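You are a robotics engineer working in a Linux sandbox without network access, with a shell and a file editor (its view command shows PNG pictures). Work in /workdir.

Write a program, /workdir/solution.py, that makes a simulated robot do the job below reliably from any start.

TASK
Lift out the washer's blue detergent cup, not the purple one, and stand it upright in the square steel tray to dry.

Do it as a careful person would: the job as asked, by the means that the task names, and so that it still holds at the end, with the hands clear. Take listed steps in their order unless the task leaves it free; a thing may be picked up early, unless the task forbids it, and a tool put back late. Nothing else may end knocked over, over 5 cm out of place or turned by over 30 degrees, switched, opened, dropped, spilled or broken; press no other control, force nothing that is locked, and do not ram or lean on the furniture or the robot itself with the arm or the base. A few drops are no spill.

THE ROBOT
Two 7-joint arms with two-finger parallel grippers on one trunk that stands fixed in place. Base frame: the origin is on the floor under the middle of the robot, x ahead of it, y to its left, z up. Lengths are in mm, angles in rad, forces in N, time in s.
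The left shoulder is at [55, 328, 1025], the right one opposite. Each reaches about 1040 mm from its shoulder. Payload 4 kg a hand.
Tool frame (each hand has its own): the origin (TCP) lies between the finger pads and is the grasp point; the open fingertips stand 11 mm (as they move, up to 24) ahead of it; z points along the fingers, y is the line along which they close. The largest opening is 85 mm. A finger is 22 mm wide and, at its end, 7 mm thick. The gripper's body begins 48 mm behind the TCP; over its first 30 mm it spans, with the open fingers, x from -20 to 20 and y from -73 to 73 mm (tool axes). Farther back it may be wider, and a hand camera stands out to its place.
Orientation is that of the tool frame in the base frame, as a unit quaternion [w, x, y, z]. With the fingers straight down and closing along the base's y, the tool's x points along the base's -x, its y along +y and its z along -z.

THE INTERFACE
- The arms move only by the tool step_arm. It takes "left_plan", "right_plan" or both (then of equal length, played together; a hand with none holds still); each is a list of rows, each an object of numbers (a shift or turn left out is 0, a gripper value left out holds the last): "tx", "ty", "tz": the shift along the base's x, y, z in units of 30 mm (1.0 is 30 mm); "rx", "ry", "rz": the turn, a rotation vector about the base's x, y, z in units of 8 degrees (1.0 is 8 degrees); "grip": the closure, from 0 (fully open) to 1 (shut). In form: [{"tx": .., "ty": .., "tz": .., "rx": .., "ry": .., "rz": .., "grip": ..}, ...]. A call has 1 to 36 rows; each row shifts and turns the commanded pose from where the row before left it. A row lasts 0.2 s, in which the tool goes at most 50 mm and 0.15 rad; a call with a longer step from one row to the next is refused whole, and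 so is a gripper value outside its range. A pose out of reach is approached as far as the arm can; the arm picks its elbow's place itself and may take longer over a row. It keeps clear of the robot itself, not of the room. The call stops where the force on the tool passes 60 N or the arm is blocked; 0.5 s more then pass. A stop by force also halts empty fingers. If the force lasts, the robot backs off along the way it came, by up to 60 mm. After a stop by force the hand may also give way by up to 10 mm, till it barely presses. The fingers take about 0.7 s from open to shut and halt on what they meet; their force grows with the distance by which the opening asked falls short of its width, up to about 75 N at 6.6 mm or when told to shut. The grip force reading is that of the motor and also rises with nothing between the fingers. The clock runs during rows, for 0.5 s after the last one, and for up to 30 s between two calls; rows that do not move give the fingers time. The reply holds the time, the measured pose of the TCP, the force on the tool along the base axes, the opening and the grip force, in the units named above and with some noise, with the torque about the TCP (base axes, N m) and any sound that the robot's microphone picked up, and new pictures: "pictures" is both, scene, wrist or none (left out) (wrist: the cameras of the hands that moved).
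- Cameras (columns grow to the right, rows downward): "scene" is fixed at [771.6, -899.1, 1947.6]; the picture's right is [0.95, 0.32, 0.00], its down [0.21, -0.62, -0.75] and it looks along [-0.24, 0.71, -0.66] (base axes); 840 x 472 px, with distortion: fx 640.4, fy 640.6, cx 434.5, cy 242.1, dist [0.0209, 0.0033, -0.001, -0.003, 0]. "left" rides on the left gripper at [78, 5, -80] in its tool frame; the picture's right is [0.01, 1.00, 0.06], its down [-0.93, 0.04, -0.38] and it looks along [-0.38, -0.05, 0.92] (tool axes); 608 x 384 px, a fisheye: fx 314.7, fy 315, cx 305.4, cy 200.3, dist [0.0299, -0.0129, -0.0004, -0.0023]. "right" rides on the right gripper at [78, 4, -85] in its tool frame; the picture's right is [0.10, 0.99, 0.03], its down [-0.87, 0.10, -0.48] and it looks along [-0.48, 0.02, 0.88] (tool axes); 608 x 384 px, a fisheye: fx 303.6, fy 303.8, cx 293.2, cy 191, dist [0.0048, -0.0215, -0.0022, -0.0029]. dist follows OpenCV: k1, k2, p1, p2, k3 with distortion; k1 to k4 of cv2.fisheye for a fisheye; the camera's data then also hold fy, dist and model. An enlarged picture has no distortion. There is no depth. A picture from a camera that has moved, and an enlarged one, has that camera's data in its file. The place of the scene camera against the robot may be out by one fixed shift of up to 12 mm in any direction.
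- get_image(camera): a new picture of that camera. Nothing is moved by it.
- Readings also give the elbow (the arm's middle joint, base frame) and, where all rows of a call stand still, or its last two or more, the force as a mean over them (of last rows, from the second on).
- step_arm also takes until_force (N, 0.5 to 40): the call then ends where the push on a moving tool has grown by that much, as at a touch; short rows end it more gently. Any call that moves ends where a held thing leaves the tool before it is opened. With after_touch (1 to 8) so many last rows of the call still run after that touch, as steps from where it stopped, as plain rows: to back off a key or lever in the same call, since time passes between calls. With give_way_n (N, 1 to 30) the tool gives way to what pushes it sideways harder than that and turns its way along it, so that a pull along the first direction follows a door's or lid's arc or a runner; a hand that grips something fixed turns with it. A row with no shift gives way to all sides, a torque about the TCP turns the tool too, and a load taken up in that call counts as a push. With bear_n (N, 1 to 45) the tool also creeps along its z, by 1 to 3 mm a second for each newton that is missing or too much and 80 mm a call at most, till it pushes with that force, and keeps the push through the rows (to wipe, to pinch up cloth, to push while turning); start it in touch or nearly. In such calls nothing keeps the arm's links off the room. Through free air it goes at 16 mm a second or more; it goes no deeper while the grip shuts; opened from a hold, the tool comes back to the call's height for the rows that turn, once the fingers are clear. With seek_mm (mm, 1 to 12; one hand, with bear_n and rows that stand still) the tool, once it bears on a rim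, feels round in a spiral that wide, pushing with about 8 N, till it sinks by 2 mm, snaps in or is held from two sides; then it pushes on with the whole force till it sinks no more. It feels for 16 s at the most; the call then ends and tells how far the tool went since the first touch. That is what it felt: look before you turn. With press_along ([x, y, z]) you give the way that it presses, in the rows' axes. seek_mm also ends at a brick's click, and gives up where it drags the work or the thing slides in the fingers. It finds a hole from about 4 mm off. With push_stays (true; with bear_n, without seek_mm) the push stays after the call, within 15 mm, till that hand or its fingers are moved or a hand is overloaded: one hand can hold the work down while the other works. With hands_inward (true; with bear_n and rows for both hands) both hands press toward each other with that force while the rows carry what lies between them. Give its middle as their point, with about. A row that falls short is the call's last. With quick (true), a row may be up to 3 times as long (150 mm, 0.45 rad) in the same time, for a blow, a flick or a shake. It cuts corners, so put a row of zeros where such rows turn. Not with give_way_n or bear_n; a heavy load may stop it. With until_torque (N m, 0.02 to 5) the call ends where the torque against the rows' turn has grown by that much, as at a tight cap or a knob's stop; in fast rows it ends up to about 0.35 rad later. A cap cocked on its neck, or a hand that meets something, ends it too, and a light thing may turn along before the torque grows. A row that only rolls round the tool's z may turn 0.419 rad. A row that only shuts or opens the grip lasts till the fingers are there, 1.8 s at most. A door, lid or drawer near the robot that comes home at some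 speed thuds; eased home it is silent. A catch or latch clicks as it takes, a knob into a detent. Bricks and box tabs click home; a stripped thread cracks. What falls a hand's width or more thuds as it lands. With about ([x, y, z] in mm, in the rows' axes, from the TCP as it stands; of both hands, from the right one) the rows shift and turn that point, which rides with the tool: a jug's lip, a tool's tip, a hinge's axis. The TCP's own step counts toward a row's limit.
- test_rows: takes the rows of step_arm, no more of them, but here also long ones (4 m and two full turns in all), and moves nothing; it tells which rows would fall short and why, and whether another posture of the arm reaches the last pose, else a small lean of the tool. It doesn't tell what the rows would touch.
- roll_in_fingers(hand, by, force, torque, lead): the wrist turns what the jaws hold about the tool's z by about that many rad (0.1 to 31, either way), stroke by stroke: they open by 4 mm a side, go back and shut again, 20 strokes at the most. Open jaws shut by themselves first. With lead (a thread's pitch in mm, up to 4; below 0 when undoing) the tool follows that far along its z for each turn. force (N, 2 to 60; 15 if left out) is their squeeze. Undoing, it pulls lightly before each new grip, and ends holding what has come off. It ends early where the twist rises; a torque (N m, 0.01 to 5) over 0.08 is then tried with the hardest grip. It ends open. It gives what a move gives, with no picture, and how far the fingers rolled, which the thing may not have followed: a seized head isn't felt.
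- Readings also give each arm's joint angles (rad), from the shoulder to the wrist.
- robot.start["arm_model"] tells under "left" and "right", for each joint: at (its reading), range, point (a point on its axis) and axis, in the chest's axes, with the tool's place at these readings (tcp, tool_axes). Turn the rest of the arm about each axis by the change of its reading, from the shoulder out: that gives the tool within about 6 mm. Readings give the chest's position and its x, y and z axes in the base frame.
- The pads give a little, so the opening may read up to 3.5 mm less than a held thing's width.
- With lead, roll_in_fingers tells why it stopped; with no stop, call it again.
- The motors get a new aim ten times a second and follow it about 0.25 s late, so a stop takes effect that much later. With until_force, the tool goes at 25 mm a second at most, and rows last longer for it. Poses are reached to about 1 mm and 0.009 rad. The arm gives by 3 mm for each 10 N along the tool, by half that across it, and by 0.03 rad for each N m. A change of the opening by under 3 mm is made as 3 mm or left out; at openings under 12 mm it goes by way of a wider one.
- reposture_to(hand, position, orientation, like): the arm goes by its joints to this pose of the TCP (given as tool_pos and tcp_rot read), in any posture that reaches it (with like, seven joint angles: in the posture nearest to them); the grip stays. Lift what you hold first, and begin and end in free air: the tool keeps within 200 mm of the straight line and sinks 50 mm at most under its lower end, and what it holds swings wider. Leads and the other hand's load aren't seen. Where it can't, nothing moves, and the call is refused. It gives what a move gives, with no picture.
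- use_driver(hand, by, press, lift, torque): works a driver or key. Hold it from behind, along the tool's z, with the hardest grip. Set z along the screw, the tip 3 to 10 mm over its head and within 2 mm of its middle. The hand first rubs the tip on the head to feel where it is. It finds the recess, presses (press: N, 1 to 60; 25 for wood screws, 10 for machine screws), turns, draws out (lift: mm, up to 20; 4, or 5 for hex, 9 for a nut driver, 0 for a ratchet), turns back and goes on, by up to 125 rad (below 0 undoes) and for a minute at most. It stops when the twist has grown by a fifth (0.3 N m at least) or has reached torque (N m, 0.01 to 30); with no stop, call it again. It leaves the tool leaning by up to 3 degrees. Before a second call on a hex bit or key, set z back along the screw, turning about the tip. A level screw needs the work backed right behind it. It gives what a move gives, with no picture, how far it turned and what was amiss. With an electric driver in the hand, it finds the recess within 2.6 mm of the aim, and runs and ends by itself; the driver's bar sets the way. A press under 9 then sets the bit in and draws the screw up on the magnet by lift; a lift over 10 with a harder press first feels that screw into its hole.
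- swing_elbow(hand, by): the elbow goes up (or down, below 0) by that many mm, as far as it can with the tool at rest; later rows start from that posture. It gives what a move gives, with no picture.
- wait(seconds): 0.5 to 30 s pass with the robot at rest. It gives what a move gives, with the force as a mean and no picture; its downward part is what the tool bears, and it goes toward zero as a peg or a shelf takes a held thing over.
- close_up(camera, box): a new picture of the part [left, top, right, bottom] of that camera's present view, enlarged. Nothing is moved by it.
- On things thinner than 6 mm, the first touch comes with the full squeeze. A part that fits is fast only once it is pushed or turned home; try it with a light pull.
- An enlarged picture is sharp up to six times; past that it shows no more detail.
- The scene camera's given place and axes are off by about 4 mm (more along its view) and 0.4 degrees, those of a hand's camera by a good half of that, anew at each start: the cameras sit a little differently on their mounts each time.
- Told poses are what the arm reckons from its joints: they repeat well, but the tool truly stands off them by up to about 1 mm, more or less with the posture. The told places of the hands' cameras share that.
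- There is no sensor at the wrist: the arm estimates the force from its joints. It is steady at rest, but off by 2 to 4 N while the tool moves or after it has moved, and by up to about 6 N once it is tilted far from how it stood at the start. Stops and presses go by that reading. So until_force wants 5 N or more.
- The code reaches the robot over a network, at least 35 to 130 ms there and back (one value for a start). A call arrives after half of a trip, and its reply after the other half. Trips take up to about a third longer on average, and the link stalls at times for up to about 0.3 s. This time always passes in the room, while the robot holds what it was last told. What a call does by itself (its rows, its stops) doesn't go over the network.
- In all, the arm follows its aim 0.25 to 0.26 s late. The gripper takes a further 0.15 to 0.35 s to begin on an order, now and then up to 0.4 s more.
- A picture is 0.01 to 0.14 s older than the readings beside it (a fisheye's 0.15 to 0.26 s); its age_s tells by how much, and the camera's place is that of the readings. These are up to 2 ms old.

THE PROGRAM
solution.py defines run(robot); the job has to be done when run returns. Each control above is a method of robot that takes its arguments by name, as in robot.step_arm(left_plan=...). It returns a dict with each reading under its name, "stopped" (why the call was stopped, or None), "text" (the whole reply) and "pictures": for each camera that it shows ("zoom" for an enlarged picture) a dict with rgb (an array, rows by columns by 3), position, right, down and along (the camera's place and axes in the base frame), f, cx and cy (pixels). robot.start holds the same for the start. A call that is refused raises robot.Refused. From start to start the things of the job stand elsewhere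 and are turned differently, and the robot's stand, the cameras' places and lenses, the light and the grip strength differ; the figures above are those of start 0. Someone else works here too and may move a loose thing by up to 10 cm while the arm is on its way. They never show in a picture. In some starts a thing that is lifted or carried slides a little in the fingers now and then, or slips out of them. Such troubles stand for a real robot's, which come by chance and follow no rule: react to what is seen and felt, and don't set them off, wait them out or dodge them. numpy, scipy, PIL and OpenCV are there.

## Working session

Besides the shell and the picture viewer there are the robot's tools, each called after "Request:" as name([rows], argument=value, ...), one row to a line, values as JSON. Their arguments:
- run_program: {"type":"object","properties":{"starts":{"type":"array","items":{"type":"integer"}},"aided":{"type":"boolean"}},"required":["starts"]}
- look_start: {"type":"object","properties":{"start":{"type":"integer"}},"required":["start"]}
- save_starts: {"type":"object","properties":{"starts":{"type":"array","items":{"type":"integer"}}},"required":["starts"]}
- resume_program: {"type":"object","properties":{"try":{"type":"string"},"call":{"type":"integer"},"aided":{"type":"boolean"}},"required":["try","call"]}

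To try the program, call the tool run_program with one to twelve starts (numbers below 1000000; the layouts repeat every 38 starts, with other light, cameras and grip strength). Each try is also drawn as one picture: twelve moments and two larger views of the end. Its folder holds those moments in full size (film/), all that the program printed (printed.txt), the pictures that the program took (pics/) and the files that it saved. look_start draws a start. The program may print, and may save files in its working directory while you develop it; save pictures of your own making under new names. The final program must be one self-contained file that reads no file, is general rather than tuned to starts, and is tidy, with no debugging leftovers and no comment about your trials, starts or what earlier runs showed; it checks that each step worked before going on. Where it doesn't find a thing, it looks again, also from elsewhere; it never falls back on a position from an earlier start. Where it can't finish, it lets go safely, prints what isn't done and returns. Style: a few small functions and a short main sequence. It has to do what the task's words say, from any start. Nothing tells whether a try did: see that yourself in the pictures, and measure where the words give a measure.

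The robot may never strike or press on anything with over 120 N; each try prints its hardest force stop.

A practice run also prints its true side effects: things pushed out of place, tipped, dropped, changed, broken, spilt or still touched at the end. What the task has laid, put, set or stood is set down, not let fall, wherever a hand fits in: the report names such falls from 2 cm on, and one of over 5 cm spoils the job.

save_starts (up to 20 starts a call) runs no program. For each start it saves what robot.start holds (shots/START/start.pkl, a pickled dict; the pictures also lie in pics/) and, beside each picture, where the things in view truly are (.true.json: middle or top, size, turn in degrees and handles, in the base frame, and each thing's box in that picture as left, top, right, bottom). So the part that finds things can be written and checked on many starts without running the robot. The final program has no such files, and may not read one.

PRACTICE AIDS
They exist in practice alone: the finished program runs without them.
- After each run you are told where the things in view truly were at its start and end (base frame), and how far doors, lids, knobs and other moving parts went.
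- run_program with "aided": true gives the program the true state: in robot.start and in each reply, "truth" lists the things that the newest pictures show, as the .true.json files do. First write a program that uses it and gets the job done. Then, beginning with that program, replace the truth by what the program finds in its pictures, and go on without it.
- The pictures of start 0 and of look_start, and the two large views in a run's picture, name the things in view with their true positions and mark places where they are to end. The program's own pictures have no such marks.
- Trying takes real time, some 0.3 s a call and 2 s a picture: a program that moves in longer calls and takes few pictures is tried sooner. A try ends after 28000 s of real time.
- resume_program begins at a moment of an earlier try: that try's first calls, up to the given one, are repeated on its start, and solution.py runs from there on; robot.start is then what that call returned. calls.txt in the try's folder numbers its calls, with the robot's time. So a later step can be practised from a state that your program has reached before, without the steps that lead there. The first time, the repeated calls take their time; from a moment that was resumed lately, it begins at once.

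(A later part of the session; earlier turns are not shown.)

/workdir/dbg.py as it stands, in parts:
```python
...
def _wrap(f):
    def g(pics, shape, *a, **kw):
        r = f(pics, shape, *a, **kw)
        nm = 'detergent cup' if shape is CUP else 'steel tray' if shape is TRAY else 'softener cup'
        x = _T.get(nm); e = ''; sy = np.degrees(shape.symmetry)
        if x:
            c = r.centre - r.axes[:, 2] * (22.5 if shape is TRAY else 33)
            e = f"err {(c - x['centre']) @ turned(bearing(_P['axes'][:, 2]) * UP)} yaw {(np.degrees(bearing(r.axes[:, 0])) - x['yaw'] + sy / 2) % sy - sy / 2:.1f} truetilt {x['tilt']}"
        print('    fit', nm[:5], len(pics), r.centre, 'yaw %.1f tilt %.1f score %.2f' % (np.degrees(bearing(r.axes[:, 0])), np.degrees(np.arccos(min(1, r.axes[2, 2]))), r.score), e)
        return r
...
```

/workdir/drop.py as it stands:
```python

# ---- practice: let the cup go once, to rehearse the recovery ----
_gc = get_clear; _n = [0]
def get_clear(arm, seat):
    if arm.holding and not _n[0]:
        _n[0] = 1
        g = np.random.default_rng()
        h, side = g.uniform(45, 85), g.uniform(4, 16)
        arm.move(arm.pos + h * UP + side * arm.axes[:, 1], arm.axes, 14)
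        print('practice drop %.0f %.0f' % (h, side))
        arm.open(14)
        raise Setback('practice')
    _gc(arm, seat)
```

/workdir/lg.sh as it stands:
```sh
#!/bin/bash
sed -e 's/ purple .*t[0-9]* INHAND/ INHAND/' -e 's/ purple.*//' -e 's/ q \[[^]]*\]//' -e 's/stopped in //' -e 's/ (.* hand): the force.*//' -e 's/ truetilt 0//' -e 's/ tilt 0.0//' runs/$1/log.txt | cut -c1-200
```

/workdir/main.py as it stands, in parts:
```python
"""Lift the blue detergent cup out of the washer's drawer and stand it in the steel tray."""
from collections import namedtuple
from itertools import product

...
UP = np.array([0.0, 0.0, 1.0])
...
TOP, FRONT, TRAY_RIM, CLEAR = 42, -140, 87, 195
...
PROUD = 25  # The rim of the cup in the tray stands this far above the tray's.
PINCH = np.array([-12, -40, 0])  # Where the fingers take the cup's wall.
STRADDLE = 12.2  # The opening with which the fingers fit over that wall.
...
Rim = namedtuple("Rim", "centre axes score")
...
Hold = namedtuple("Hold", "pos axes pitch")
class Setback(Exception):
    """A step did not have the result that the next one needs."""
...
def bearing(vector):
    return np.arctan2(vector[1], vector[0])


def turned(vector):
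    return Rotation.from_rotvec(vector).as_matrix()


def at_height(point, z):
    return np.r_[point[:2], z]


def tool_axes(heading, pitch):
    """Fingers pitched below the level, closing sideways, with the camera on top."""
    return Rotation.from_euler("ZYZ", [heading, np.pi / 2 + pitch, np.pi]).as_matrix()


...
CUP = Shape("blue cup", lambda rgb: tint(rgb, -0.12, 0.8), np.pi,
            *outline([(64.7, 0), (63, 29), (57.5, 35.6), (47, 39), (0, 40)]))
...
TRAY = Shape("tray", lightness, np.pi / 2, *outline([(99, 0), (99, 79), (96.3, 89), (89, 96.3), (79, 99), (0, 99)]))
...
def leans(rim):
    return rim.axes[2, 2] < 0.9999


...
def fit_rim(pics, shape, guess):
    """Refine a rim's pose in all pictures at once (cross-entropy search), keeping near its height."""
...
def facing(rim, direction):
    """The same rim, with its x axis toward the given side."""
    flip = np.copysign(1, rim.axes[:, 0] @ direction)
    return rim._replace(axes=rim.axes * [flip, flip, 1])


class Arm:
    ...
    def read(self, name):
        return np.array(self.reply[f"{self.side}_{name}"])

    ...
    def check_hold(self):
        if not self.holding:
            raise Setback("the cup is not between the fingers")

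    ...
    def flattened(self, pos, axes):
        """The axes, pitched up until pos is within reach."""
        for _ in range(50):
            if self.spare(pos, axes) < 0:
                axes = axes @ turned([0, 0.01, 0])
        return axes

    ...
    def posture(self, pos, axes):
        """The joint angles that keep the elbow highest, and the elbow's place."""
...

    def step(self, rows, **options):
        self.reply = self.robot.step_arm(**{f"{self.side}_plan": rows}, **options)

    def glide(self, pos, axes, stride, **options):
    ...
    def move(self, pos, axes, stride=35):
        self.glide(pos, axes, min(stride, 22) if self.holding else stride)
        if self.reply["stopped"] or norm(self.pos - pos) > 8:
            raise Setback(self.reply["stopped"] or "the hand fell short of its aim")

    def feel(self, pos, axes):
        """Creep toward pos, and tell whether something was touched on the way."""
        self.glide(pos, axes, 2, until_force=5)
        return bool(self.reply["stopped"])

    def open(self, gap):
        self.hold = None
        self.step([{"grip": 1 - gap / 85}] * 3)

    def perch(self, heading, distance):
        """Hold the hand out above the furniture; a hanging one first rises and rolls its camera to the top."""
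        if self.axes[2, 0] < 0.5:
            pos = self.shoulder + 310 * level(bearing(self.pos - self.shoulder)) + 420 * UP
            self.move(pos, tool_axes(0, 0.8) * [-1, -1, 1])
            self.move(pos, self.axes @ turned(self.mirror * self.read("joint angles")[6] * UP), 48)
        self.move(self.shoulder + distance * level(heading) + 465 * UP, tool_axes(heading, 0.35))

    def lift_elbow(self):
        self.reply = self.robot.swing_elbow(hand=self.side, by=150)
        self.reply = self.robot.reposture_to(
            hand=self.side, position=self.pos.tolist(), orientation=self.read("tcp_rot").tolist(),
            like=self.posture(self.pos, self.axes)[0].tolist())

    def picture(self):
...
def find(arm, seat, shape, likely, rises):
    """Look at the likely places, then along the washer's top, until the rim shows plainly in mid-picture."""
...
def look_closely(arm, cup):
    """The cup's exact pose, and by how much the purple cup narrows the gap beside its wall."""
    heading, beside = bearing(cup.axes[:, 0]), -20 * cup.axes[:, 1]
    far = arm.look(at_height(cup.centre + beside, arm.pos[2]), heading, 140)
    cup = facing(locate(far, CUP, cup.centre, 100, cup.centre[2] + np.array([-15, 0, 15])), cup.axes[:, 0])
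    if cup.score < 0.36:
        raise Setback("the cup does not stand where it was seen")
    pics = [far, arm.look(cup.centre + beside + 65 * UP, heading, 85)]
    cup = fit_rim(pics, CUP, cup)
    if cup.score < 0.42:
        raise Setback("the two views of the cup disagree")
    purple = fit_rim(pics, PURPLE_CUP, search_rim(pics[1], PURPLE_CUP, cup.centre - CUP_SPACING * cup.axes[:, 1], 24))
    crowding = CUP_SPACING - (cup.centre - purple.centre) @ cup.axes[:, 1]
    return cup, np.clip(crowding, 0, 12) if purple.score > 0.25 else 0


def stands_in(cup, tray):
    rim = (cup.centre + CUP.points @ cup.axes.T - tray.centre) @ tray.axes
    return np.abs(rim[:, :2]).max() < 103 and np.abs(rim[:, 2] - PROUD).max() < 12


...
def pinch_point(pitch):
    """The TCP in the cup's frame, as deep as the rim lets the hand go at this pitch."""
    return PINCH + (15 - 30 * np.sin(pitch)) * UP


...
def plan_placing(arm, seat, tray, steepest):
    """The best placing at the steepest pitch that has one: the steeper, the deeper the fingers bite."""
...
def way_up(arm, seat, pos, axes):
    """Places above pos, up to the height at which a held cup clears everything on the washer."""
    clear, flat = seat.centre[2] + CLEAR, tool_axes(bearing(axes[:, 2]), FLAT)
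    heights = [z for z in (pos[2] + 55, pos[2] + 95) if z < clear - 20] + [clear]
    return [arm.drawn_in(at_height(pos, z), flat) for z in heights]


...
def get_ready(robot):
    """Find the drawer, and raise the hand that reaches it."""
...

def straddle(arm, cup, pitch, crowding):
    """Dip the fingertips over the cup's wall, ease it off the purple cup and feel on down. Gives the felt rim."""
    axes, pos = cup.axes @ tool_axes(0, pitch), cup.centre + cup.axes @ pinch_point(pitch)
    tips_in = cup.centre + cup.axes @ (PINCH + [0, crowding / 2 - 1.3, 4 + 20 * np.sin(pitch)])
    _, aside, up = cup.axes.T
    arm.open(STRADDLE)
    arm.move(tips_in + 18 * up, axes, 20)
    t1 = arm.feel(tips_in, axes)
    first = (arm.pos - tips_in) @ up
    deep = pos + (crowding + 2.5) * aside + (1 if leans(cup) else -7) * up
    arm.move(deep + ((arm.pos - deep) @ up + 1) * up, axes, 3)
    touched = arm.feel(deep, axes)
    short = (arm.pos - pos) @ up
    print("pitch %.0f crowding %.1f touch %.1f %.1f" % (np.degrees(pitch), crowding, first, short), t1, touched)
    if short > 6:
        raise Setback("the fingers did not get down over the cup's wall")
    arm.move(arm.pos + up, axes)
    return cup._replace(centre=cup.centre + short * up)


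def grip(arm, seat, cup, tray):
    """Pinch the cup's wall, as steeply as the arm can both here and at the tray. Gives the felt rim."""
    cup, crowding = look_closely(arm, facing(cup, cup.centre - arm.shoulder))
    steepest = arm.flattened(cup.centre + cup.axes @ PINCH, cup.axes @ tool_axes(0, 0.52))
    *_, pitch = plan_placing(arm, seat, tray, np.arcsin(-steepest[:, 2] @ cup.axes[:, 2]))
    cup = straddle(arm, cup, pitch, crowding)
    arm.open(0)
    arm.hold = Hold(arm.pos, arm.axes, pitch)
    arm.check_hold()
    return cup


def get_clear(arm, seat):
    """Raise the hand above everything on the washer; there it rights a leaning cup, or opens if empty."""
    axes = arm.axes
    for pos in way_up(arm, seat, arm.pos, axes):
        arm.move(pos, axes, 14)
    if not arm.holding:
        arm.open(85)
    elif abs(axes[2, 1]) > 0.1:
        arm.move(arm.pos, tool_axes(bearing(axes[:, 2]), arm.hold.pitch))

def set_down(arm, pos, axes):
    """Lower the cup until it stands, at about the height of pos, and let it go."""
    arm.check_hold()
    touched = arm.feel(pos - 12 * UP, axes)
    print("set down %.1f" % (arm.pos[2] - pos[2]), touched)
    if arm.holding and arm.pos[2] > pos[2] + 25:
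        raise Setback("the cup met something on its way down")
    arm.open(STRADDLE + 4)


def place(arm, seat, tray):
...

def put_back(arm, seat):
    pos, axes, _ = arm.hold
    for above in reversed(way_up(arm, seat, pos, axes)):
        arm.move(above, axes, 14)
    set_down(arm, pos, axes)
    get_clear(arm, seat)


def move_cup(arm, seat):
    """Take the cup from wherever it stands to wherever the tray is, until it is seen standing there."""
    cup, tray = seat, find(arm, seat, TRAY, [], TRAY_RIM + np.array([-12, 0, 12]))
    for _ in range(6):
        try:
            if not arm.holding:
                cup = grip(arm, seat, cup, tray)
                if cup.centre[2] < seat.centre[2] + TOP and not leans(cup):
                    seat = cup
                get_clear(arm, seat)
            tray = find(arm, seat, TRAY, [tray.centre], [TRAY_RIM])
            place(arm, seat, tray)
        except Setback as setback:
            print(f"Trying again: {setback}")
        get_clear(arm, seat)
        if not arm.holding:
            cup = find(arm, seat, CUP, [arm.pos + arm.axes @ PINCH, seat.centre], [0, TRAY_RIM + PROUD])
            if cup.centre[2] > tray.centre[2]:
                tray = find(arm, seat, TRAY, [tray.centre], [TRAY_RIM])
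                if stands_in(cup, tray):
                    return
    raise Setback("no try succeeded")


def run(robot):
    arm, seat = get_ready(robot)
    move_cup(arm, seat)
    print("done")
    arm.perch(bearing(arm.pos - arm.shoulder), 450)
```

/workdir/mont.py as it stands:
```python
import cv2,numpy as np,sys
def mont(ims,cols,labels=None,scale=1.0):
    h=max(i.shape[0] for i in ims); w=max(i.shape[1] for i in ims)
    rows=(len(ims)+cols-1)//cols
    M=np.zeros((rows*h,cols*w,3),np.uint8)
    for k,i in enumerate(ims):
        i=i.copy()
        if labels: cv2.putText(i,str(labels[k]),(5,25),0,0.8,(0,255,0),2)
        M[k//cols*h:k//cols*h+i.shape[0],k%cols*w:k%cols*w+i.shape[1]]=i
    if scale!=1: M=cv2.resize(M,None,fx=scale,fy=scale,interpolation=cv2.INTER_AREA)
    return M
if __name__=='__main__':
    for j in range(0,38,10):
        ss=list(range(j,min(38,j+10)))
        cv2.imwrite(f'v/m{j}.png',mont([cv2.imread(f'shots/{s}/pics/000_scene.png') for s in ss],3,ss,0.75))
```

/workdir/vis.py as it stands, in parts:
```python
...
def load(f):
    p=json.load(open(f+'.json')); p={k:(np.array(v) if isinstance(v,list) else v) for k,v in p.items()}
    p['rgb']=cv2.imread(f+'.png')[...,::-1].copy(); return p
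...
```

```bash
cd /workdir && for s in 57 42; do ./lg.sh 018_start$s | grep -E "PIC|deter 2|Trying|score 0.[4-9]" | sed -n 12,60p | cut -c1-130; echo; done
```

```text
    fit deter 1 [ 544.5  115.9 1275.5] yaw 85.8 score 0.52 err [-2.  -1.6  2.5] yaw -0.2
15 PIC look/look_closely cup [ 543.  118. 1240.] y-94 t0 tray [ 775. -126. 1337.] y-122 t0
    fit deter 2 [ 543.   116.7 1273.9] yaw 86.2 score 0.58 err [-1.3 -0.1  0.9] yaw 0.2
    fit softe 2 [ 644.3  109.  1273.9] yaw 86.0 score 0.40 err [-2.1  0.6  0.9] yaw -0.0
Trying again: practice
29 PIC look/find cup [ 551.  113. 1257.] y-94 t40 tray [ 775. -126. 1337.] y-122 t0
    fit deter 1 [ 549.5  113.1 1265.8] yaw 104.9 tilt 32.3 score 0.43 err [  6.   17.2 -19.1] yaw 18.9 truetilt 40
    fit deter 1 [ 550.2  114.4 1263.7] yaw 103.5 tilt 31.4 score 0.42 err [  7.8  17.  -21.5] yaw 17.5 truetilt 40
    fit deter 1 [ 547.9  109.7 1271.6] yaw 108.8 tilt 35.1 score 0.40 err [  0.8  17.8 -12.4] yaw 22.8 truetilt 40
31 PIC look/look_closely cup [ 551.  113. 1257.] y-94 t40 tray [ 775. -126. 1337.] y-122 t0
Trying again: the cup does not stand where it was seen
35 PIC look/find cup [ 551.  113. 1257.] y-94 t40 tray [ 775. -126. 1337.] y-122 t0
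37 PIC look/find cup [ 551.  113. 1257.] y-94 t40 tray [ 775. -126. 1337.] y-122 t0
    fit deter 1 [ 545.7  114.9 1272.9] yaw 99.6 tilt 27.2 score 0.44 err [  3.7  18.6 -13.4] yaw 13.6 truetilt 40
    fit deter 1 [ 545.8  114.9 1272.8] yaw 99.5 tilt 27.1 score 0.44 err [  3.8  18.6 -13.6] yaw 13.5 truetilt 40
    fit deter 1 [ 546.   115.2 1272. ] yaw 99.3 tilt 26.9 score 0.45 err [  4.3  18.4 -14.4] yaw 13.3 truetilt 40
    fit deter 1 [ 539.2  117.  1274.9] yaw 88.2 tilt 51.3 score 0.50 err [13.9 -5.5 -2.8] yaw 2.2 truetilt 40
39 PIC look/look_closely cup [ 551.  113. 1257.] y-94 t40 tray [ 775. -126. 1337.] y-122 t0
    fit deter 1 [ 531.8  113.7 1281.5] yaw 86.8 tilt 39.6 score 0.48 err [-0.2 -1.8 -0.9] yaw 0.8 truetilt 40
    fit deter 1 [ 532.1  110.6 1287.1] yaw 86.9 tilt 40.4 score 0.48 err [-3.8 -2.5  5. ] yaw 0.9 truetilt 40
41 PIC look/look_closely cup [ 551.  113. 1257.] y-94 t40 tray [ 775. -126. 1337.] y-122 t0
    fit deter 2 [ 531.1  110.4 1285.4] yaw 86.6 tilt 39.9 score 0.44 err [-4.1 -1.3  3.1] yaw 0.6 truetilt 40
Trying again: the fingers did not get down over the cup's wall
52 PIC look/find cup [ 549.  113. 1257.] y-94 t40 tray [ 775. -126. 1337.] y-122 t0
    fit deter 1 [ 546.5  114.4 1270.5] yaw 110.1 tilt 34.0 score 0.41 err [  6.3  19.7 -13.9] yaw 24.1 truetilt 40
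    fit deter 1 [ 545.9  113.7 1271.4] yaw 110.0 tilt 34.1 score 0.41 err [  5.3  19.6 -12.9] yaw 24.0 truetilt 40
54 PIC look/look_closely cup [ 549.  113. 1257.] y-94 t40 tray [ 775. -126. 1337.] y-122 t0
Trying again: the cup does not stand where it was seen
58 PIC look/find cup [ 549.  113. 1257.] y-94 t40 tray [ 775. -126. 1337.] y-122 t0
60 PIC look/find cup [ 549.  113. 1257.] y-94 t40 tray [ 775. -126. 1337.] y-122 t0
    fit deter 1 [ 545.2  115.  1271.8] yaw 99.5 tilt 27.0 score 0.44 err [  5.5  17.3 -14.6] yaw 13.5 truetilt 40
    fit deter 1 [ 545.7  115.4 1270.9] yaw 99.5 tilt 26.8 score 0.44 err [  6.2  17.2 -15.5] yaw 13.5 truetilt 40
    fit deter 1 [ 545.3  115.1 1271.7] yaw 99.5 tilt 27.0 score 0.44 err [  5.6  17.4 -14.7] yaw 13.5 truetilt 40
    fit deter 1 [ 539.4  117.1 1272.9] yaw 88.5 tilt 52.9 score 0.51 err [16.1 -7.2 -4. ] yaw 2.5 truetilt 40
62 PIC look/look_closely cup [ 549.  113. 1257.] y-94 t40 tray [ 775. -126. 1337.] y-122 t0
    fit deter 1 [ 525.6  118.6 1281.6] yaw 86.3 tilt 39.3 score 0.44 err [ 5.2  2.6 -1. ] yaw 0.3 truetilt 40
    fit deter 1 [ 526.2  112.8 1290.5] yaw 86.8 tilt 40.8 score 0.48 err [-1.6  1.3  8.5] yaw 0.8 truetilt 40
64 PIC look/look_closely cup [ 549.  113. 1257.] y-94 t40 tray [ 775. -126. 1337.] y-122 t0
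    fit deter 2 [ 528.3  107.2 1292.9] yaw 86.6 tilt 43.8 score 0.32 err [-9.4 -2.1 12. ] yaw 0.6 truetilt 40
Trying again: the two views of the cup disagree
69 PIC look/find cup [ 549.  113. 1257.] y-94 t40 tray [ 775. -126. 1337.] y-122 t0
71 PIC look/find cup [ 549.  113. 1257.] y-94 t40 tray [ 775. -126. 1337.] y-122 t0
    fit deter 1 [ 541.5  113.5 1272.2] yaw 99.8 tilt 28.0 score 0.45 err [  0.3  20.  -14. ] yaw 13.8 truetilt 40
    fit deter 1 [ 541.2  113.3 1272.2] yaw 99.4 tilt 28.1 score 0.45 err [  0.3  20.  -13.9] yaw 13.4 truetilt 40
    fit deter 1 [ 534.5  115.6 1274.8] yaw 88.2 tilt 49.7 score 0.51 err [10.6 -4.2 -3.6] yaw 2.2 truetilt 40
    fit deter 1 [ 541.6  113.2 1271.9] yaw 101.4 tilt 30.1 score 0.45 err [  0.7  20.6 -13.6] yaw 15.4 truetilt 40
    fit deter 1 [ 542.   116.  1266.3] yaw 90.4 tilt 15.9 score 0.42 err [  1.8  14.5 -22.5] yaw 4.4 truetilt 40
73 PIC look/look_closely cup [ 549.  113. 1257.] y-94 t40 tray [ 775. -126. 1337.] y-122 t0
    fit deter 1 [ 526.7  116.4 1283.4] yaw 86.3 tilt 39.3 score 0.46 err [2.8 1.5 0.8] yaw 0.3 truetilt 40

    fit deter 2 [ 741.6  126.3 1274.3] yaw 43.0 score 0.58 err [-1.5  1.9  1.3] yaw -0.0
    fit softe 2 [ 810.3   49.4 1275.6] yaw 43.2 score 0.53 err [-1.7  2.2  2.6] yaw -0.8
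Trying again: practice
29 PIC look/find cup [ 746.  112. 1257.] y-136 t41 tray [ 907. -323. 1337.] y-27 t0
    fit deter 1 [ 731.2  130.3 1277.7] yaw 44.2 tilt 39.9 score 0.49 err [ 2.5  2.9 -4.7] yaw 0.2 truetilt 41
31 PIC look/look_closely cup [ 746.  112. 1257.] y-136 t41 tray [ 907. -323. 1337.] y-27 t0
    fit deter 1 [ 728.8  129.1 1281.4] yaw 43.7 tilt 40.5 score 0.50 err [ 0.1  2.8 -0.7] yaw -0.3 truetilt 41
    fit deter 1 [ 726.6  126.8 1287. ] yaw 43.8 tilt 41.5 score 0.51 err [-3.9  2.3  5.3] yaw -0.2 truetilt 41
33 PIC look/look_closely cup [ 746.  112. 1257.] y-136 t41 tray [ 907. -323. 1337.] y-27 t0
    fit deter 2 [ 728.1  126.5 1285.5] yaw 43.8 tilt 42.0 score 0.46 err [-2.8  0.8  3.9] yaw -0.2 truetilt 41
Trying again: the fingers did not get down over the cup's wall
44 PIC look/find cup [ 746.  112. 1257.] y-136 t41 tray [ 907. -323. 1337.] y-27 t0
    fit deter 1 [ 732.2  127.7 1277.3] yaw 43.9 tilt 41.0 score 0.51 err [ 1.7 -0.5 -4.6] yaw -0.1 truetilt 41
46 PIC look/look_closely cup [ 746.  112. 1257.] y-136 t41 tray [ 907. -323. 1337.] y-27 t0
    fit deter 1 [ 731.5  127.9 1278.9] yaw 43.4 tilt 40.7 score 0.50 err [ 1.1  0.1 -3.1] yaw -0.6 truetilt 41
    fit deter 1 [ 729.   125.3 1285.5] yaw 43.7 tilt 41.6 score 0.51 err [-3.3 -0.5  3.8] yaw -0.3 truetilt 41
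    fit deter 1 [ 718.   119.9 1302.5] yaw 43.0 tilt 36.1 score 0.40 err [-17.5   5.8  18.9] yaw -1.0 truetilt 41
    fit deter 1 [ 733.6  129.9 1268.4] yaw 43.5 tilt 37.7 score 0.40 err [  2.3   1.3 -14.7] yaw -0.5 truetilt 41
48 PIC look/look_closely cup [ 746.  112. 1257.] y-136 t41 tray [ 907. -323. 1337.] y-27 t0
    fit deter 2 [ 729.4  125.6 1283.9] yaw 43.7 tilt 41.3 score 0.50 err [-2.6 -0.5  2.1] yaw -0.3 truetilt 41
Trying again: the fingers did not get down over the cup's wall
59 PIC look/find cup [ 746.  112. 1257.] y-136 t41 tray [ 907. -323. 1337.] y-27 t0
    fit deter 1 [ 731.8  127.7 1279.9] yaw 44.0 tilt 41.3 score 0.50 err [ 1.6 -0.4 -1.9] yaw -0.0 truetilt 41
61 PIC look/look_closely cup [ 746.  112. 1257.] y-136 t41 tray [ 907. -323. 1337.] y-27 t0
    fit deter 1 [ 730.5  125.4 1280.6] yaw 43.5 tilt 40.7 score 0.53 err [-1.9 -1.2 -1.4] yaw -0.5 truetilt 41
    fit deter 1 [ 733.   127.7 1275.4] yaw 43.0 tilt 39.7 score 0.51 err [ 2.1 -0.7 -7. ] yaw -1.0 truetilt 41
63 PIC look/look_closely cup [ 746.  112. 1257.] y-136 t41 tray [ 907. -323. 1337.] y-27 t0
    fit deter 2 [ 729.5  124.8 1282.7] yaw 43.4 tilt 41.4 score 0.51 err [-3.3 -1.1  0.9] yaw -0.6 truetilt 41
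Trying again: the fingers did not get down over the cup's wall
74 PIC look/find cup [ 746.  112. 1257.] y-136 t41 tray [ 907. -323. 1337.] y-27 t0
    fit deter 1 [ 731.7  127.9 1280.1] yaw 43.8 tilt 41.5 score 0.48 err [ 1.6 -0.3 -1.6] yaw -0.2 truetilt 41
76 PIC look/look_closely cup [ 746.  112. 1257.] y-136 t41 tray [ 907. -323. 1337.] y-27 t0
    fit deter 1 [ 730.1  125.7 1281.1] yaw 43.4 tilt 40.9 score 0.49 err [-2.  -0.7 -0.8] yaw -0.6 truetilt 41
    fit deter 1 [ 731.1  126.8 1278.6] yaw 43.4 tilt 40.6 score 0.48 err [-0.1 -0.4 -3.5] yaw -0.6 truetilt 41
78 PIC look/look_closely cup [ 746.  112. 1257.] y-136 t41 tray [ 907. -323. 1337.] y-27 t0
    fit deter 2 [ 729.7  126.4 1281.9] yaw 43.5 tilt 42.0 score 0.41 err [-1.2 -0.4  0.3] yaw -0.5 truetilt 41
Trying again: the two views of the cup disagree
83 PIC look/find cup [ 746.  112. 1257.] y-136 t41 tray [ 907. -323. 1337.] y-27 t0
85 PIC look/find cup [ 746.  112. 1257.] y-136 t41 tray [ 907. -323. 1337.] y-27 t0
    fit deter 1 [ 730.8  129.7 1283.4] yaw 44.1 tilt 40.8 score 0.51 err [2.4 2.2 1.5] yaw 0.1 truetilt 41
87 PIC look/look_closely cup [ 746.  112. 1257.] y-136 t41 tray [ 907. -323. 1337.] y-27 t0
    fit deter 1 [ 729.6  125.9 1281.4] yaw 43.9 tilt 41.4 score 0.49 err [-2.3 -0.5 -0.4] yaw -0.1 truetilt 41
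89 PIC look/look_closely cup [ 746.  112. 1257.] y-136 t41 tray [ 907. -323. 1337.] y-27 t0
    fit deter 2 [ 729.1  126.1 1282.1] yaw 43.2 tilt 41.2 score 0.42 err [-3.   0.1  0.3] yaw -0.8 truetilt 41
Trying again: the two views of the cup disagree
94 PIC look/find cup [ 746.  112. 1257.] y-136 t41 tray [ 907. -323. 1337.] y-27 t0
    fit deter 1 [ 733.3  129.5 1278.6] yaw 44.0 tilt 42.2 score 0.47 err [ 3.8 -0.1 -2.9] yaw -0.0 truetilt 41
96 PIC look/find cup [ 746.  112. 1257.] y-136 t41 tray [ 907. -323. 1337.] y-27 t0
    fit deter 1 [ 731.6  127.7 1278.7] yaw 43.9 tilt 40.7 score 0.52 err [ 1.4  0.1 -3.4] yaw -0.1 truetilt 41
```

```bash
cd /workdir && grep -h "INHAND" runs/01[5-8]*/log.txt | sed -e 's/ tray.*INHAND/ INHAND/' | cut -c1-120; cat > t5.py <<'E'
import pickle,glob,cv2,numpy as np
from mont import mont
from PIL import Image
ims=[];lab=[]
for f in sorted(glob.glob('runs/01[6-8]*/data.pkl')):
    for d in pickle.load(open(f,'rb')):
        if 1<d.get('gap',0)<9: ims.append(d['pic']['rgb']); lab.append(f[5:-9]+' %d'%d['n'])
Image.fromarray(mont(ims[:9],3,lab,0.8)).save('v/inhand.png')
E
python3 t5.py
```

```text
48 PIC place/<module> cup [ 783.  477. 1412.] y-167 t4 INHAND [-27.4 -38.2  27.1]
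50 PIC look/find cup [ 652.  492. 1392.] y-167 t7 INHAND [-27.8 -38.9  27. ]
52 PIC place/<module> cup [ 779.  481. 1413.] y-167 t4 INHAND [-27.3 -37.6  26.2]
54 PIC look/find cup [ 649.  493. 1392.] y-168 t10 INHAND [-27.3 -38.9  28.6]
56 PIC place/<module> cup [ 780.  483. 1412.] y-167 t7 INHAND [-27.5 -38.7  28.9]
28 PIC place/<module> cup [ 869.  -31. 1417.] y-167 t8 INHAND [-38.5 -38.   19.6]
30 PIC look/find cup [ 725.  -44. 1396.] y-160 t8 INHAND [-38.8 -37.8  19.5]
32 PIC place/<module> cup [ 870.  -33. 1417.] y-166 t8 INHAND [-38.4 -37.7  20. ]
34 PIC look/find cup [ 724.  -44. 1396.] y-159 t8 INHAND [-38.9 -37.8  20. ]
36 PIC place/<module> cup [ 872.  -33. 1416.] y-167 t8 INHAND [-38.5 -38.1  20.1]
38 PIC look/find cup [ 726.  -44. 1396.] y-160 t8 INHAND [-38.9 -38.4  20.1]
40 PIC place/<module> cup [ 871.  -33. 1416.] y-167 t8 INHAND [-38.8 -37.8  20.4]
42 PIC look/find cup [ 725.  -43. 1396.] y-159 t8 INHAND [-39.  -38.3  19.5]
44 PIC place/<module> cup [ 870.  -32. 1416.] y-167 t8 INHAND [-38.6 -38.   20. ]
46 PIC look/find cup [ 726.  -43. 1396.] y-160 t8 INHAND [-38.5 -38.3  20.5]
48 PIC place/<module> cup [ 871.  -33. 1416.] y-167 t8 INHAND [-38.4 -37.5  19.7]
50 PIC look/find cup [ 726.  -44. 1396.] y-160 t8 INHAND [-38.7 -37.9  20.2]
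28 PIC place/<module> cup [ 775. -128. 1432.] y-170 t6 INHAND [-25.9 -39.3  25.8]
30 PIC look/find cup [ 641. -125. 1412.] y-162 t6 INHAND [-25.6 -38.2  25.9]
32 PIC place/<module> cup [ 778. -128. 1434.] y-162 t7 INHAND [-26.2 -39.3  26.4]
34 PIC look/find cup [ 643. -123. 1412.] y-163 t7 INHAND [-26.1 -39.6  25.9]
36 PIC place/<module> cup [ 777. -129. 1431.] y-170 t6 INHAND [-27.  -38.7  27.4]
38 PIC look/find cup [ 643. -125. 1412.] y-162 t7 INHAND [-25.9 -38.6  26.9]
40 PIC place/<module> cup [ 781. -131. 1431.] y-170 t6 INHAND [-26.6 -38.   27.4]
42 PIC look/find cup [ 646. -125. 1412.] y-163 t7 INHAND [-26.3 -38.8  27. ]
44 PIC place/<module> cup [ 778. -130. 1432.] y-171 t10 INHAND [-26.8 -39.2  26. ]
46 PIC look/find cup [ 645. -125. 1411.] y-164 t11 INHAND [-26.9 -38.8  26.8]
48 PIC place/<module> cup [ 779. -131. 1430.] y-171 t10 INHAND [-27.6 -38.4  26.3]
50 PIC look/find cup [ 645. -125. 1411.] y-164 t11 INHAND [-27.2 -38.5  26.7]
28 PIC place/<module> cup [ 881.  -78. 1424.] y-167 t13 INHAND [-29.  -38.8  28.1]
30 PIC look/find cup [ 745.  -77. 1401.] y-159 t2 INHAND [-28.8 -39.4  29. ]
32 PIC place/<module> cup [ 870.  -74. 1420.] y-166 t11 INHAND [-28.6 -40.5  27.6]
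34 PIC look/find cup [ 733.  -74. 1401.] y-159 t2 INHAND [-29.  -39.5  28.3]
36 PIC place/<module> cup [ 876.  -71. 1421.] y-166 t12 INHAND [-29.2 -40.   28.7]
38 PIC look/find cup [ 732.  -72. 1401.] y-159 t2 INHAND [-28.6 -39.8  28.2]
40 PIC look/find cup [ 737.  -73. 1401.] y-159 t1 INHAND [-28.3 -39.5  28. ]
42 PIC look/find cup [ 780. -239. 1397.] y-173 t2 INHAND [-28.3 -40.   28.4]
44 PIC look/find cup [ 740.  -58. 1398.] y-158 t3 INHAND [-28.9 -40.4  28.5]
46 PIC look/find cup [ 751.  -94. 1400.] y-161 t3 INHAND [-29. -40.  28.]
48 PIC look/find cup [ 741.   68. 1399.] y-149 t3 INHAND [-28.4 -39.8  28.3]
50 PIC look/find cup [ 754. -382. 1398.] y175 t2 INHAND [-29.4 -39.7  29.1]
52 PIC look/find cup [ 690. -400. 1398.] y174 t3 INHAND [-29.2 -39.2  28.5]
28 PIC place/<module> cup [ 611. -650. 1429.] y150 t5 INHAND [-30.5 -38.9  27.6]
30 PIC look/find cup [ 525. -552. 1410.] y150 t11 INHAND [-30.  -38.9  26.9]
32 PIC place/<module> cup [ 610. -648. 1428.] y150 t5 INHAND [-30.4 -38.2  27.4]
34 PIC look/find cup [ 521. -550. 1410.] y150 t10 INHAND [-29.9 -40.   26.6]
36 PIC place/<module> cup [ 614. -648. 1428.] y150 t6 INHAND [-30.4 -38.8  28.1]
38 PIC look/find cup [ 523. -551. 1410.] y151 t10 INHAND [-30.  -39.5  26.5]
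40 PIC place/<module> cup [ 613. -649. 1429.] y150 t5 INHAND [-30.  -39.4  27.1]
42 PIC look/find cup [ 523. -553. 1410.] y150 t10 INHAND [-29.6 -39.5  26.6]
44 PIC place/<module> cup [ 612. -649. 1428.] y150 t5 INHAND [-30.7 -39.5  28.1]
27 PIC look/find cup [ 619.  557. 1432.] y-166 t7 INHAND [-24.3 -38.8  26.2]
27 PIC look/find cup [ 693.   14. 1419.] y-159 t9 INHAND [-38.  -37.5  19.2]
60 PIC look/find cup [ 618.  -65. 1430.] y-162 t6 INHAND [-25.9 -38.7  28. ]
27 PIC look/find cup [ 683.  -14. 1438.] y-157 t3 INHAND [-26.8 -39.7  28.1]
45 PIC look/find cup [ 614.  585. 1430.] y-165 t7 INHAND [-24.6 -38.7  26.7]
48 PIC look/find cup [ 695. -194. 1422.] y-179 t7 INHAND [-37.3 -38.1  21.9]
45 PIC look/find cup [ 564. -466. 1426.] y150 t13 INHAND [-34.3 -38.4  31.5]
```

View /workdir/v/inhand.png

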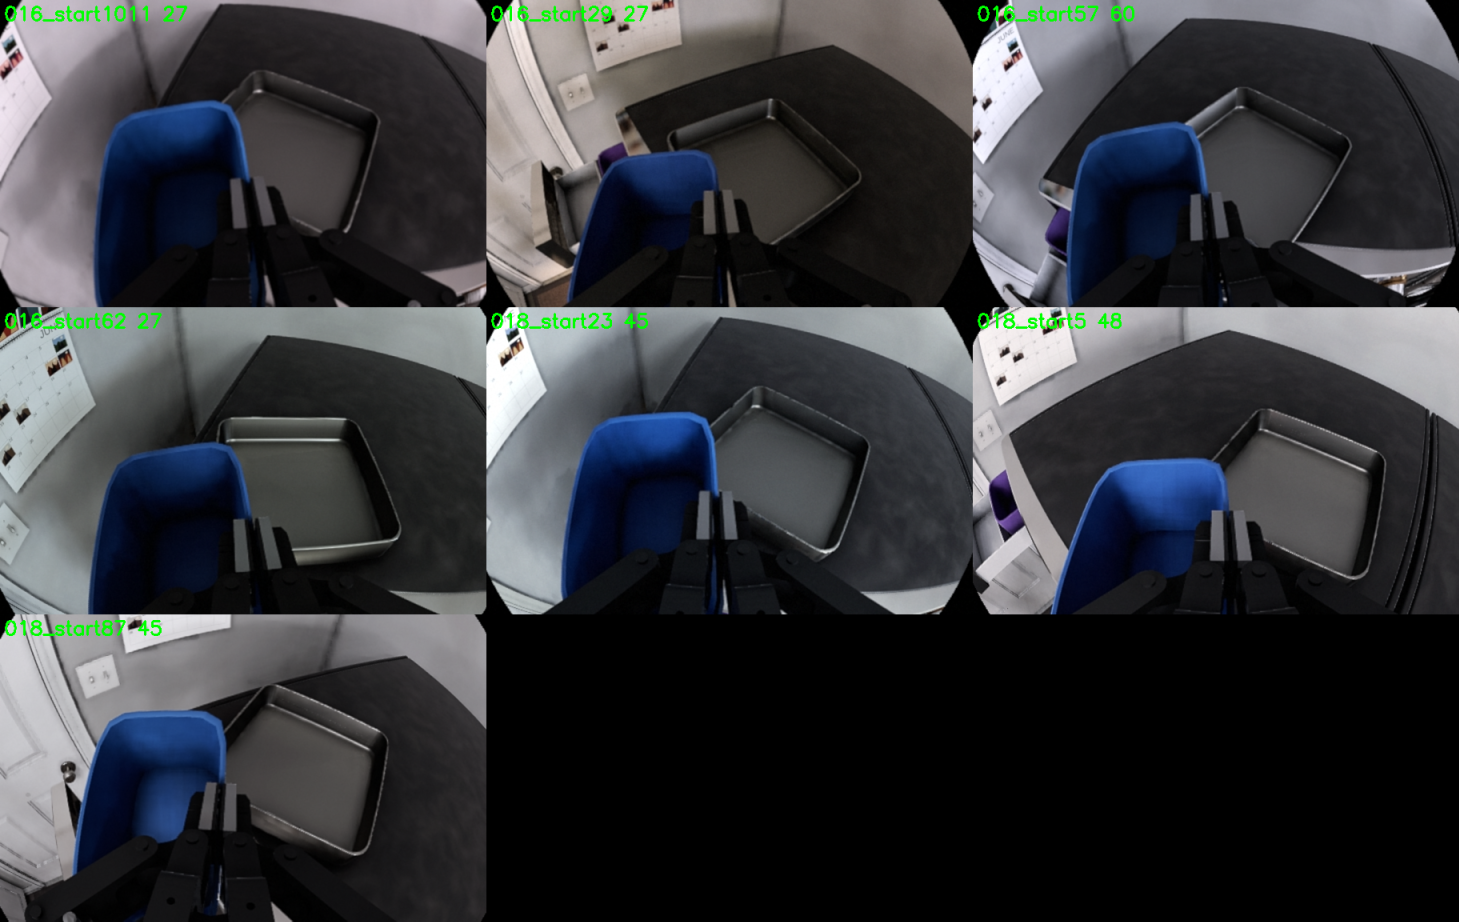

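```bash
cd /workdir && cat > t6.py <<'E'
import pickle,glob,cv2,re,numpy as np,time
from main import *
np.set_printoptions(precision=1,suppress=True)
for f in sorted(glob.glob('runs/01[5-8]*/data.pkl')):
    log=open(f.replace('data.pkl','log.txt')).read()
    k=0
    for d in pickle.load(open(f,'rb')):
        if 1<d.get('gap',0)<9 and 'look' in d['who']:
            k+=1
            if k>2: break
            pre=log[:log.index('\n%d PIC'%d['n'])]
            m=re.findall(r'open/\w+ t \S+ \[[^]]*\] h\S+ p(\d+)',pre)
            pitch=np.radians(float(m[-1]))
            axes=d['axes']@tool_axes(0,pitch).T
            g=Rim(d['pos']-axes@pinch_point(pitch),axes,0)
            import main
            main.leans=lambda r:True
            r=fit_rim([d['pic']],CUP,g)
            t=d['truth']['detergent cup']
            c=lambda r:(r.centre-33*r.axes[:,2]-t['centre'])@axes
            print(f[5:-9],d['n'],'p%.0f'%np.degrees(pitch),'guess err',c(g),'tilt %.1f'%np.degrees(np.arcsin(g.axes[2,0])),'| fit err',c(r),'tilt %.1f roll %.1f'%tuple(np.degrees(np.arcsin(r.axes[2,:2]))),'true',t['tilt'],'score %.2f'%r.score)
E
python3 t6.py
```

```text
015_start23 50 p30 guess err [2.5 1.1 4.6] tilt 6.2 | fit err [ 3.3 -0.1 -2.2] tilt 4.2 roll -2.9 true 7 score 0.53
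015_start23 54 p30 guess err [0.9 1.1 5. ] tilt 5.7 | fit err [ 3.5 -0.2 -1.5] tilt 4.2 roll -1.3 true 10 score 0.54
015_start29 30 p17 guess err [4.7 2.2 3.6] tilt -6.8 | fit err [ 6.1  0.5 -1.7] tilt -9.7 roll -3.3 true 8 score 0.47
015_start29 34 p17 guess err [4.3 2.2 3.8] tilt -7.1 | fit err [ 4.2  0.5 -0.9] tilt -8.9 roll -3.7 true 8 score 0.47
015_start57 30 p30 guess err [2.4 1.8 2.1] tilt 5.5 | fit err [ 1.8 -0.5 -0.6] tilt 1.6 roll -1.4 true 6 score 0.53
015_start57 34 p30 guess err [2.6 0.4 2.5] tilt 5.9 | fit err [ 3.  -0.8 -0.3] tilt 1.3 roll -1.7 true 7 score 0.53
015_start62 30 p24 guess err [-2.8  0.6  2.3] tilt -0.1 | fit err [-1.6 -1.6  1.4] tilt -2.3 roll -1.2 true 2 score 0.48
015_start62 34 p24 guess err [-2.   0.5  2.2] tilt 0.2 | fit err [-1.5 -1.3  1.7] tilt -2.0 roll -1.4 true 2 score 0.47
015_start87 30 p30 guess err [3.7 1.1 6.5] tilt 6.1 | fit err [ 5.3  2.6 -1.2] tilt 2.7 roll -1.1 true 11 score 0.51
015_start87 34 p30 guess err [3.9 0.  6.2] tilt 5.6 | fit err [ 6.1  2.4 -1.4] tilt 2.1 roll -0.7 true 10 score 0.51
016_start1011 27 p30 guess err [1.4 1.2 1.1] tilt 5.6 | fit err [ 3.  -0.5  1.5] tilt 3.2 roll -1.0 true 7 score 0.54
016_start29 27 p16 guess err [4.  2.5 2.1] tilt -8.1 | fit err [ 5.2  1.2 -2.2] tilt -9.4 roll -4.0 true 9 score 0.46
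016_start57 60 p29 guess err [0.1 1.3 2.7] tilt 4.9 | fit err [4.4 0.5 0.3] tilt -2.5 roll 0.6 true 6 score 0.53
016_start62 27 p26 guess err [-1.5  0.3  1.6] tilt 1.9 | fit err [-0.7 -1.6  1. ] tilt -1.1 roll -2.0 true 3 score 0.49
018_start23 45 p30 guess err [1.2 1.3 1.7] tilt 5.8 | fit err [ 3.2  1.  -2.7] tilt 3.9 roll -2.4 true 7 score 0.58
018_start5 48 p18 guess err [2.7 1.9 3.5] tilt -5.9 | fit err [ 7.6 -1.2  2.9] tilt -14.6 roll 0.9 true 7 score 0.44
018_start87 45 p30 guess err [ 1.8  1.6 12.5] tilt 5.8 | fit err [ 4.9  2.6 -0.7] tilt 6.3 roll -1.9 true 13 score 0.48
```

```bash
cd /workdir && grep -l REFUSED runs/*/log.txt runs/*/printed.txt 2>/dev/null; grep -h REFUSED runs/*/log.txt runs/*/printed.txt 2>/dev/null | cut -c1-250 | head; grep -h "lift_elbow" runs/018*/log.txt | cut -c1-170
```

```text
runs/009_start16/log.txt
runs/009_start23/log.txt
runs/010_start23/log.txt
3 reposture_to REFUSED it found no way there; nothing moved
3 reposture_to REFUSED it found no way there; nothing moved
3 reposture_to REFUSED it found no way there; nothing moved
4 reposture_to REFUSED it found no way there; nothing moved
5 reposture_to REFUSED it found no way there; nothing moved
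6 reposture_to REFUSED it found no way there; nothing moved
5 lift_elbow/get_ready t 12.9 [ 624.1  343.8 1489.1] h1 p20 gap 85.1 F [ 1.7 -4.7  2.7] q [ 0.8 -0.   0.8  1.1  0.1  0.8 -0. ] 
6 lift_elbow/get_ready t 16.0 [ 624.2  343.5 1489.2] h1 p20 gap 85.1 F [ 0.8 -6.6  1.6] q [ 0.4 -0.   0.4  1.1  0.   0.8 -0. ] 
5 lift_elbow/get_ready t 13.3 [ 610.4 -203.3 1489.2] h13 p20 gap 85.3 F [ 1.6 -2.3  1.6] q [-0.4  0.  -0.7  1.1  0.   0.9 -0. ] 
6 lift_elbow/get_ready t 15.8 [ 610.4 -203.2 1489.1] h13 p20 gap 85.3 F [ 2.2 -1.3  1.3] q [-0.4  0.  -0.7  1.1  0.   0.9 -0. ] 
5 lift_elbow/get_ready t 13.2 [ 624.1 -291.4 1490.6] h4 p20 gap 85.3 F [-1.3 -0.3  0.8] q [-0.4  0.  -0.5  1.1 -0.   0.9  0. ] 
6 lift_elbow/get_ready t 15.3 [ 624.1 -291.4 1490.7] h4 p20 gap 85.3 F [-1.2 -0.3  0.7] q [-0.4  0.  -0.5  1.1 -0.   0.9  0. ] 
5 lift_elbow/get_ready t 14.5 [ 615.9 -228.5 1490. ] h10 p20 gap 85.2 F [ 0.5 -0.7  0. ] q [-1.7 -0.1 -1.6  1.1 -0.4  0.9  0.2] 
6 lift_elbow/get_ready t 20.0 [ 616.4 -228.  1489.7] h11 p20 gap 85.2 F [ 0.8 -2.2  1.1] q [-0.3  0.  -0.5  1.1 -0.   0.8  0. ] 
5 lift_elbow/get_ready t 13.3 [ 608.9 -194.3 1489.2] h14 p20 gap 85.2 F [-1.9  2.7  1.7] q [ 0.9 -0.   0.7  1.1  0.   0.8 -0. ] 
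6 lift_elbow/get_ready t 15.9 [ 608.7 -193.8 1489.6] h14 p20 gap 85.2 F [-2.  -0.3  0.3] q [ 0.6 -0.   0.4  1.1  0.   0.8  0. ] 
5 lift_elbow/get_ready t 14.7 [ 449.2 -738.8 1489.7] h-46 p20 gap 85.1 F [-0.9 -0.3 -1.1] q [ 1.6  0.   2.5  1.1 -0.2  0.9  0.1] 
6 lift_elbow/get_ready t 21.9 [ 449.6 -738.1 1489.7] h-46 p20 gap 85.1 F [-1.  -0.3  0.4] q [-0.5 -0.   0.3  1.1 -0.   0.8  0. ] 
```

```bash
cd /workdir && cp main.py main_v2.py && python3 - <<'E'
s=open('main.py').read()
def rep(a,b):
    global s
    assert s.count(a)==1,(s.count(a),a)
    s=s.replace(a,b)
a=s.index('def straddle('); b=s.index('def set_down(')
s=s[:a]+'''def straddle(arm, cup, pitch, crowding):
    """Dip the fingertips over the cup's wall, ease it off the purple cup and feel on down. Gives the felt rim."""
    axes, pos = cup.axes @ tool_axes(0, pitch), cup.centre + cup.axes @ pinch_point(pitch)
    tips_in = cup.centre + cup.axes @ (PINCH + [0, crowding / 2 - 1.3, 4 + 20 * np.sin(pitch)])
    eased = pos + (crowding + 2.5) * cup.axes[:, 1]
    arm.open(STRADDLE)
    arm.move(tips_in + 18 * UP, axes, 20)
    t1 = arm.feel(tips_in, axes)
    first = (arm.pos - tips_in)[2]
    arm.move(at_height(eased, arm.pos[2] + 1), axes, 3)
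    touched = arm.feel(eased - 7 * UP, axes)
    short = arm.pos[2] - pos[2]
    print("pitch %.0f crowding %.1f touch %.1f %.1f" % (np.degrees(pitch), crowding, first, short), t1, touched)
    if short > 6:
        raise Setback("the fingers did not get down over the cup's wall")
    arm.move(arm.pos + UP, axes)
    return cup._replace(centre=cup.centre + short * UP)


def straddle_leaning(arm, cup, pitch):
    """Lower wider fingers over the sloping wall, so that their closing turns the cup upright."""
    roll = np.arcsin(-cup.axes[2, 1])
    upright, slope = cup.axes @ turned([roll, 0, 0]), 22 * np.tan(roll)
    axes = upright @ tool_axes(0, pitch)
    pos = cup.centre + cup.axes @ PINCH + upright @ (pinch_point(pitch) - PINCH + [0, -slope, 2])
    arm.open(STRADDLE + 2 * abs(slope) + 4)
    arm.move(pos + 35 * UP, axes, 20)
    touched = arm.feel(pos, axes)
    print("leaning pitch %.0f roll %.0f short %.1f" % (np.degrees(pitch), np.degrees(roll), arm.pos[2] - pos[2]), touched)
    if arm.pos[2] > pos[2] + 6:
        raise Setback("the fingers did not get down over the leaning cup's wall")


def grip(arm, seat, cup, tray):
    """Pinch the cup's wall, as steeply as the arm can both here and at the tray. Gives the cup's rim."""
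    cup, crowding = look_closely(arm, facing(cup, cup.centre - arm.shoulder))
    steepest = arm.flattened(cup.centre + cup.axes @ PINCH, tool_axes(bearing(cup.axes[:, 0]), 0.52))
    *_, pitch = plan_placing(arm, seat, tray, np.arcsin(steepest[:, 0] @ cup.axes[:, 0]))
    if leans(cup):
        straddle_leaning(arm, cup, pitch)
    else:
        cup = straddle(arm, cup, pitch, crowding)
    arm.open(0)
    arm.hold = Hold(arm.pos, arm.axes, pitch)
    arm.check_hold()
    return cup


def get_clear(arm, seat):
    """Raise the hand above everything on the washer, and open it there if it is empty."""
    axes = arm.axes
    for pos in way_up(arm, seat, arm.pos, axes):
        arm.move(pos, axes, 14)
    if not arm.holding:
        arm.open(85)


'''+s[b:]
rep('arm.pos[2] > pos[2] + 25','arm.pos[2] > pos[2] + 33')
rep('''    if cup.score < 0.42:
        raise Setback("the two''','''    if cup.score < 0.38:
        raise Setback("the two''')
rep('''    def step(self, rows, **options):
        self.reply = self.robot.step_arm(**{f"{self.side}_plan": rows}, **options)
''','''    def call(self, control, **arguments):
        try:
            self.reply = control(**arguments)
        except self.robot.Refused as refusal:
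            raise Setback(str(refusal)) from refusal

    def step(self, rows, **options):
        self.call(self.robot.step_arm, **{f"{self.side}_plan": rows}, **options)
''')
rep('''        self.reply = self.robot.swing_elbow(hand=self.side, by=150)
        self.reply = self.robot.reposture_to(
            hand=self.side, position=self.pos.tolist(), orientation=self.read("tcp_rot").tolist(),
            like=self.posture(self.pos, self.axes)[0].tolist())
''','''        self.call(self.robot.swing_elbow, hand=self.side, by=150)
        self.call(self.robot.reposture_to, hand=self.side, position=self.pos.tolist(),
                  orientation=self.read("tcp_rot").tolist(), like=self.posture(self.pos, self.axes)[0].tolist())
''')
a=s.index('def put_back(')
s=s[:a]+'''def move_cup(arm, seat):
    """Take the cup from wherever it stands to wherever the tray is, until it is seen standing there."""
    cup, tray = seat, find(arm, seat, TRAY, [], TRAY_RIM + np.array([-12, 0, 12]))
    for _ in range(6):
        try:
            if not arm.holding:
                cup = grip(arm, seat, cup, tray)
                if cup.centre[2] < seat.centre[2] + TOP and not leans(cup):
                    seat = cup
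                get_clear(arm, seat)
            tray = find(arm, seat, TRAY, [tray.centre], [TRAY_RIM])
            place(arm, seat, tray)
        except Setback as setback:
            print(f"Trying again: {setback}")
        get_clear(arm, seat)
        if not arm.holding:
            cup = find(arm, seat, CUP, [arm.pos + arm.axes @ PINCH, seat.centre], [0, TRAY_RIM + PROUD])
            if cup.centre[2] < seat.centre[2] + TOP:
                cup = cup._replace(axes=seat.axes)
            else:
                tray = find(arm, seat, TRAY, [tray.centre], [TRAY_RIM])
                if stands_in(cup, tray):
                    return
    raise Setback("no try succeeded")


def withdraw(arm, seat):
    """Put a cup that is still held back where it was taken, and draw the hand away."""
    if arm.holding:
        pos, axes, _ = arm.hold
        with suppress(Setback):
            for above in reversed(way_up(arm, seat, pos, axes)):
                arm.move(above, axes, 14)
            set_down(arm, pos, axes)
    get_clear(arm, seat)
    arm.perch(bearing(arm.pos - arm.shoulder), 450)


def run(robot):
    try:
        arm, seat = get_ready(robot)
        try:
            move_cup(arm, seat)
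        finally:
            withdraw(arm, seat)
    except Setback as setback:
        print(f"Not done: the blue cup does not stand in the tray with the hand clear, since {setback}.")
    else:
        print("The blue cup stands in the tray.")
'''
rep('from itertools import product','from contextlib import suppress\nfrom itertools import product')
open('main.py','w').write(s)
E
sed -i 's/g.uniform(45, 85), g.uniform(4, 16)/g.uniform(70, 85), g.uniform(6, 16)/' drop.py
cat main.py dbg.py drop.py > solution.py; python3 -m pyflakes solution.py 2>/dev/null; python3 -c "import solution"
```

```text
(no output)
```

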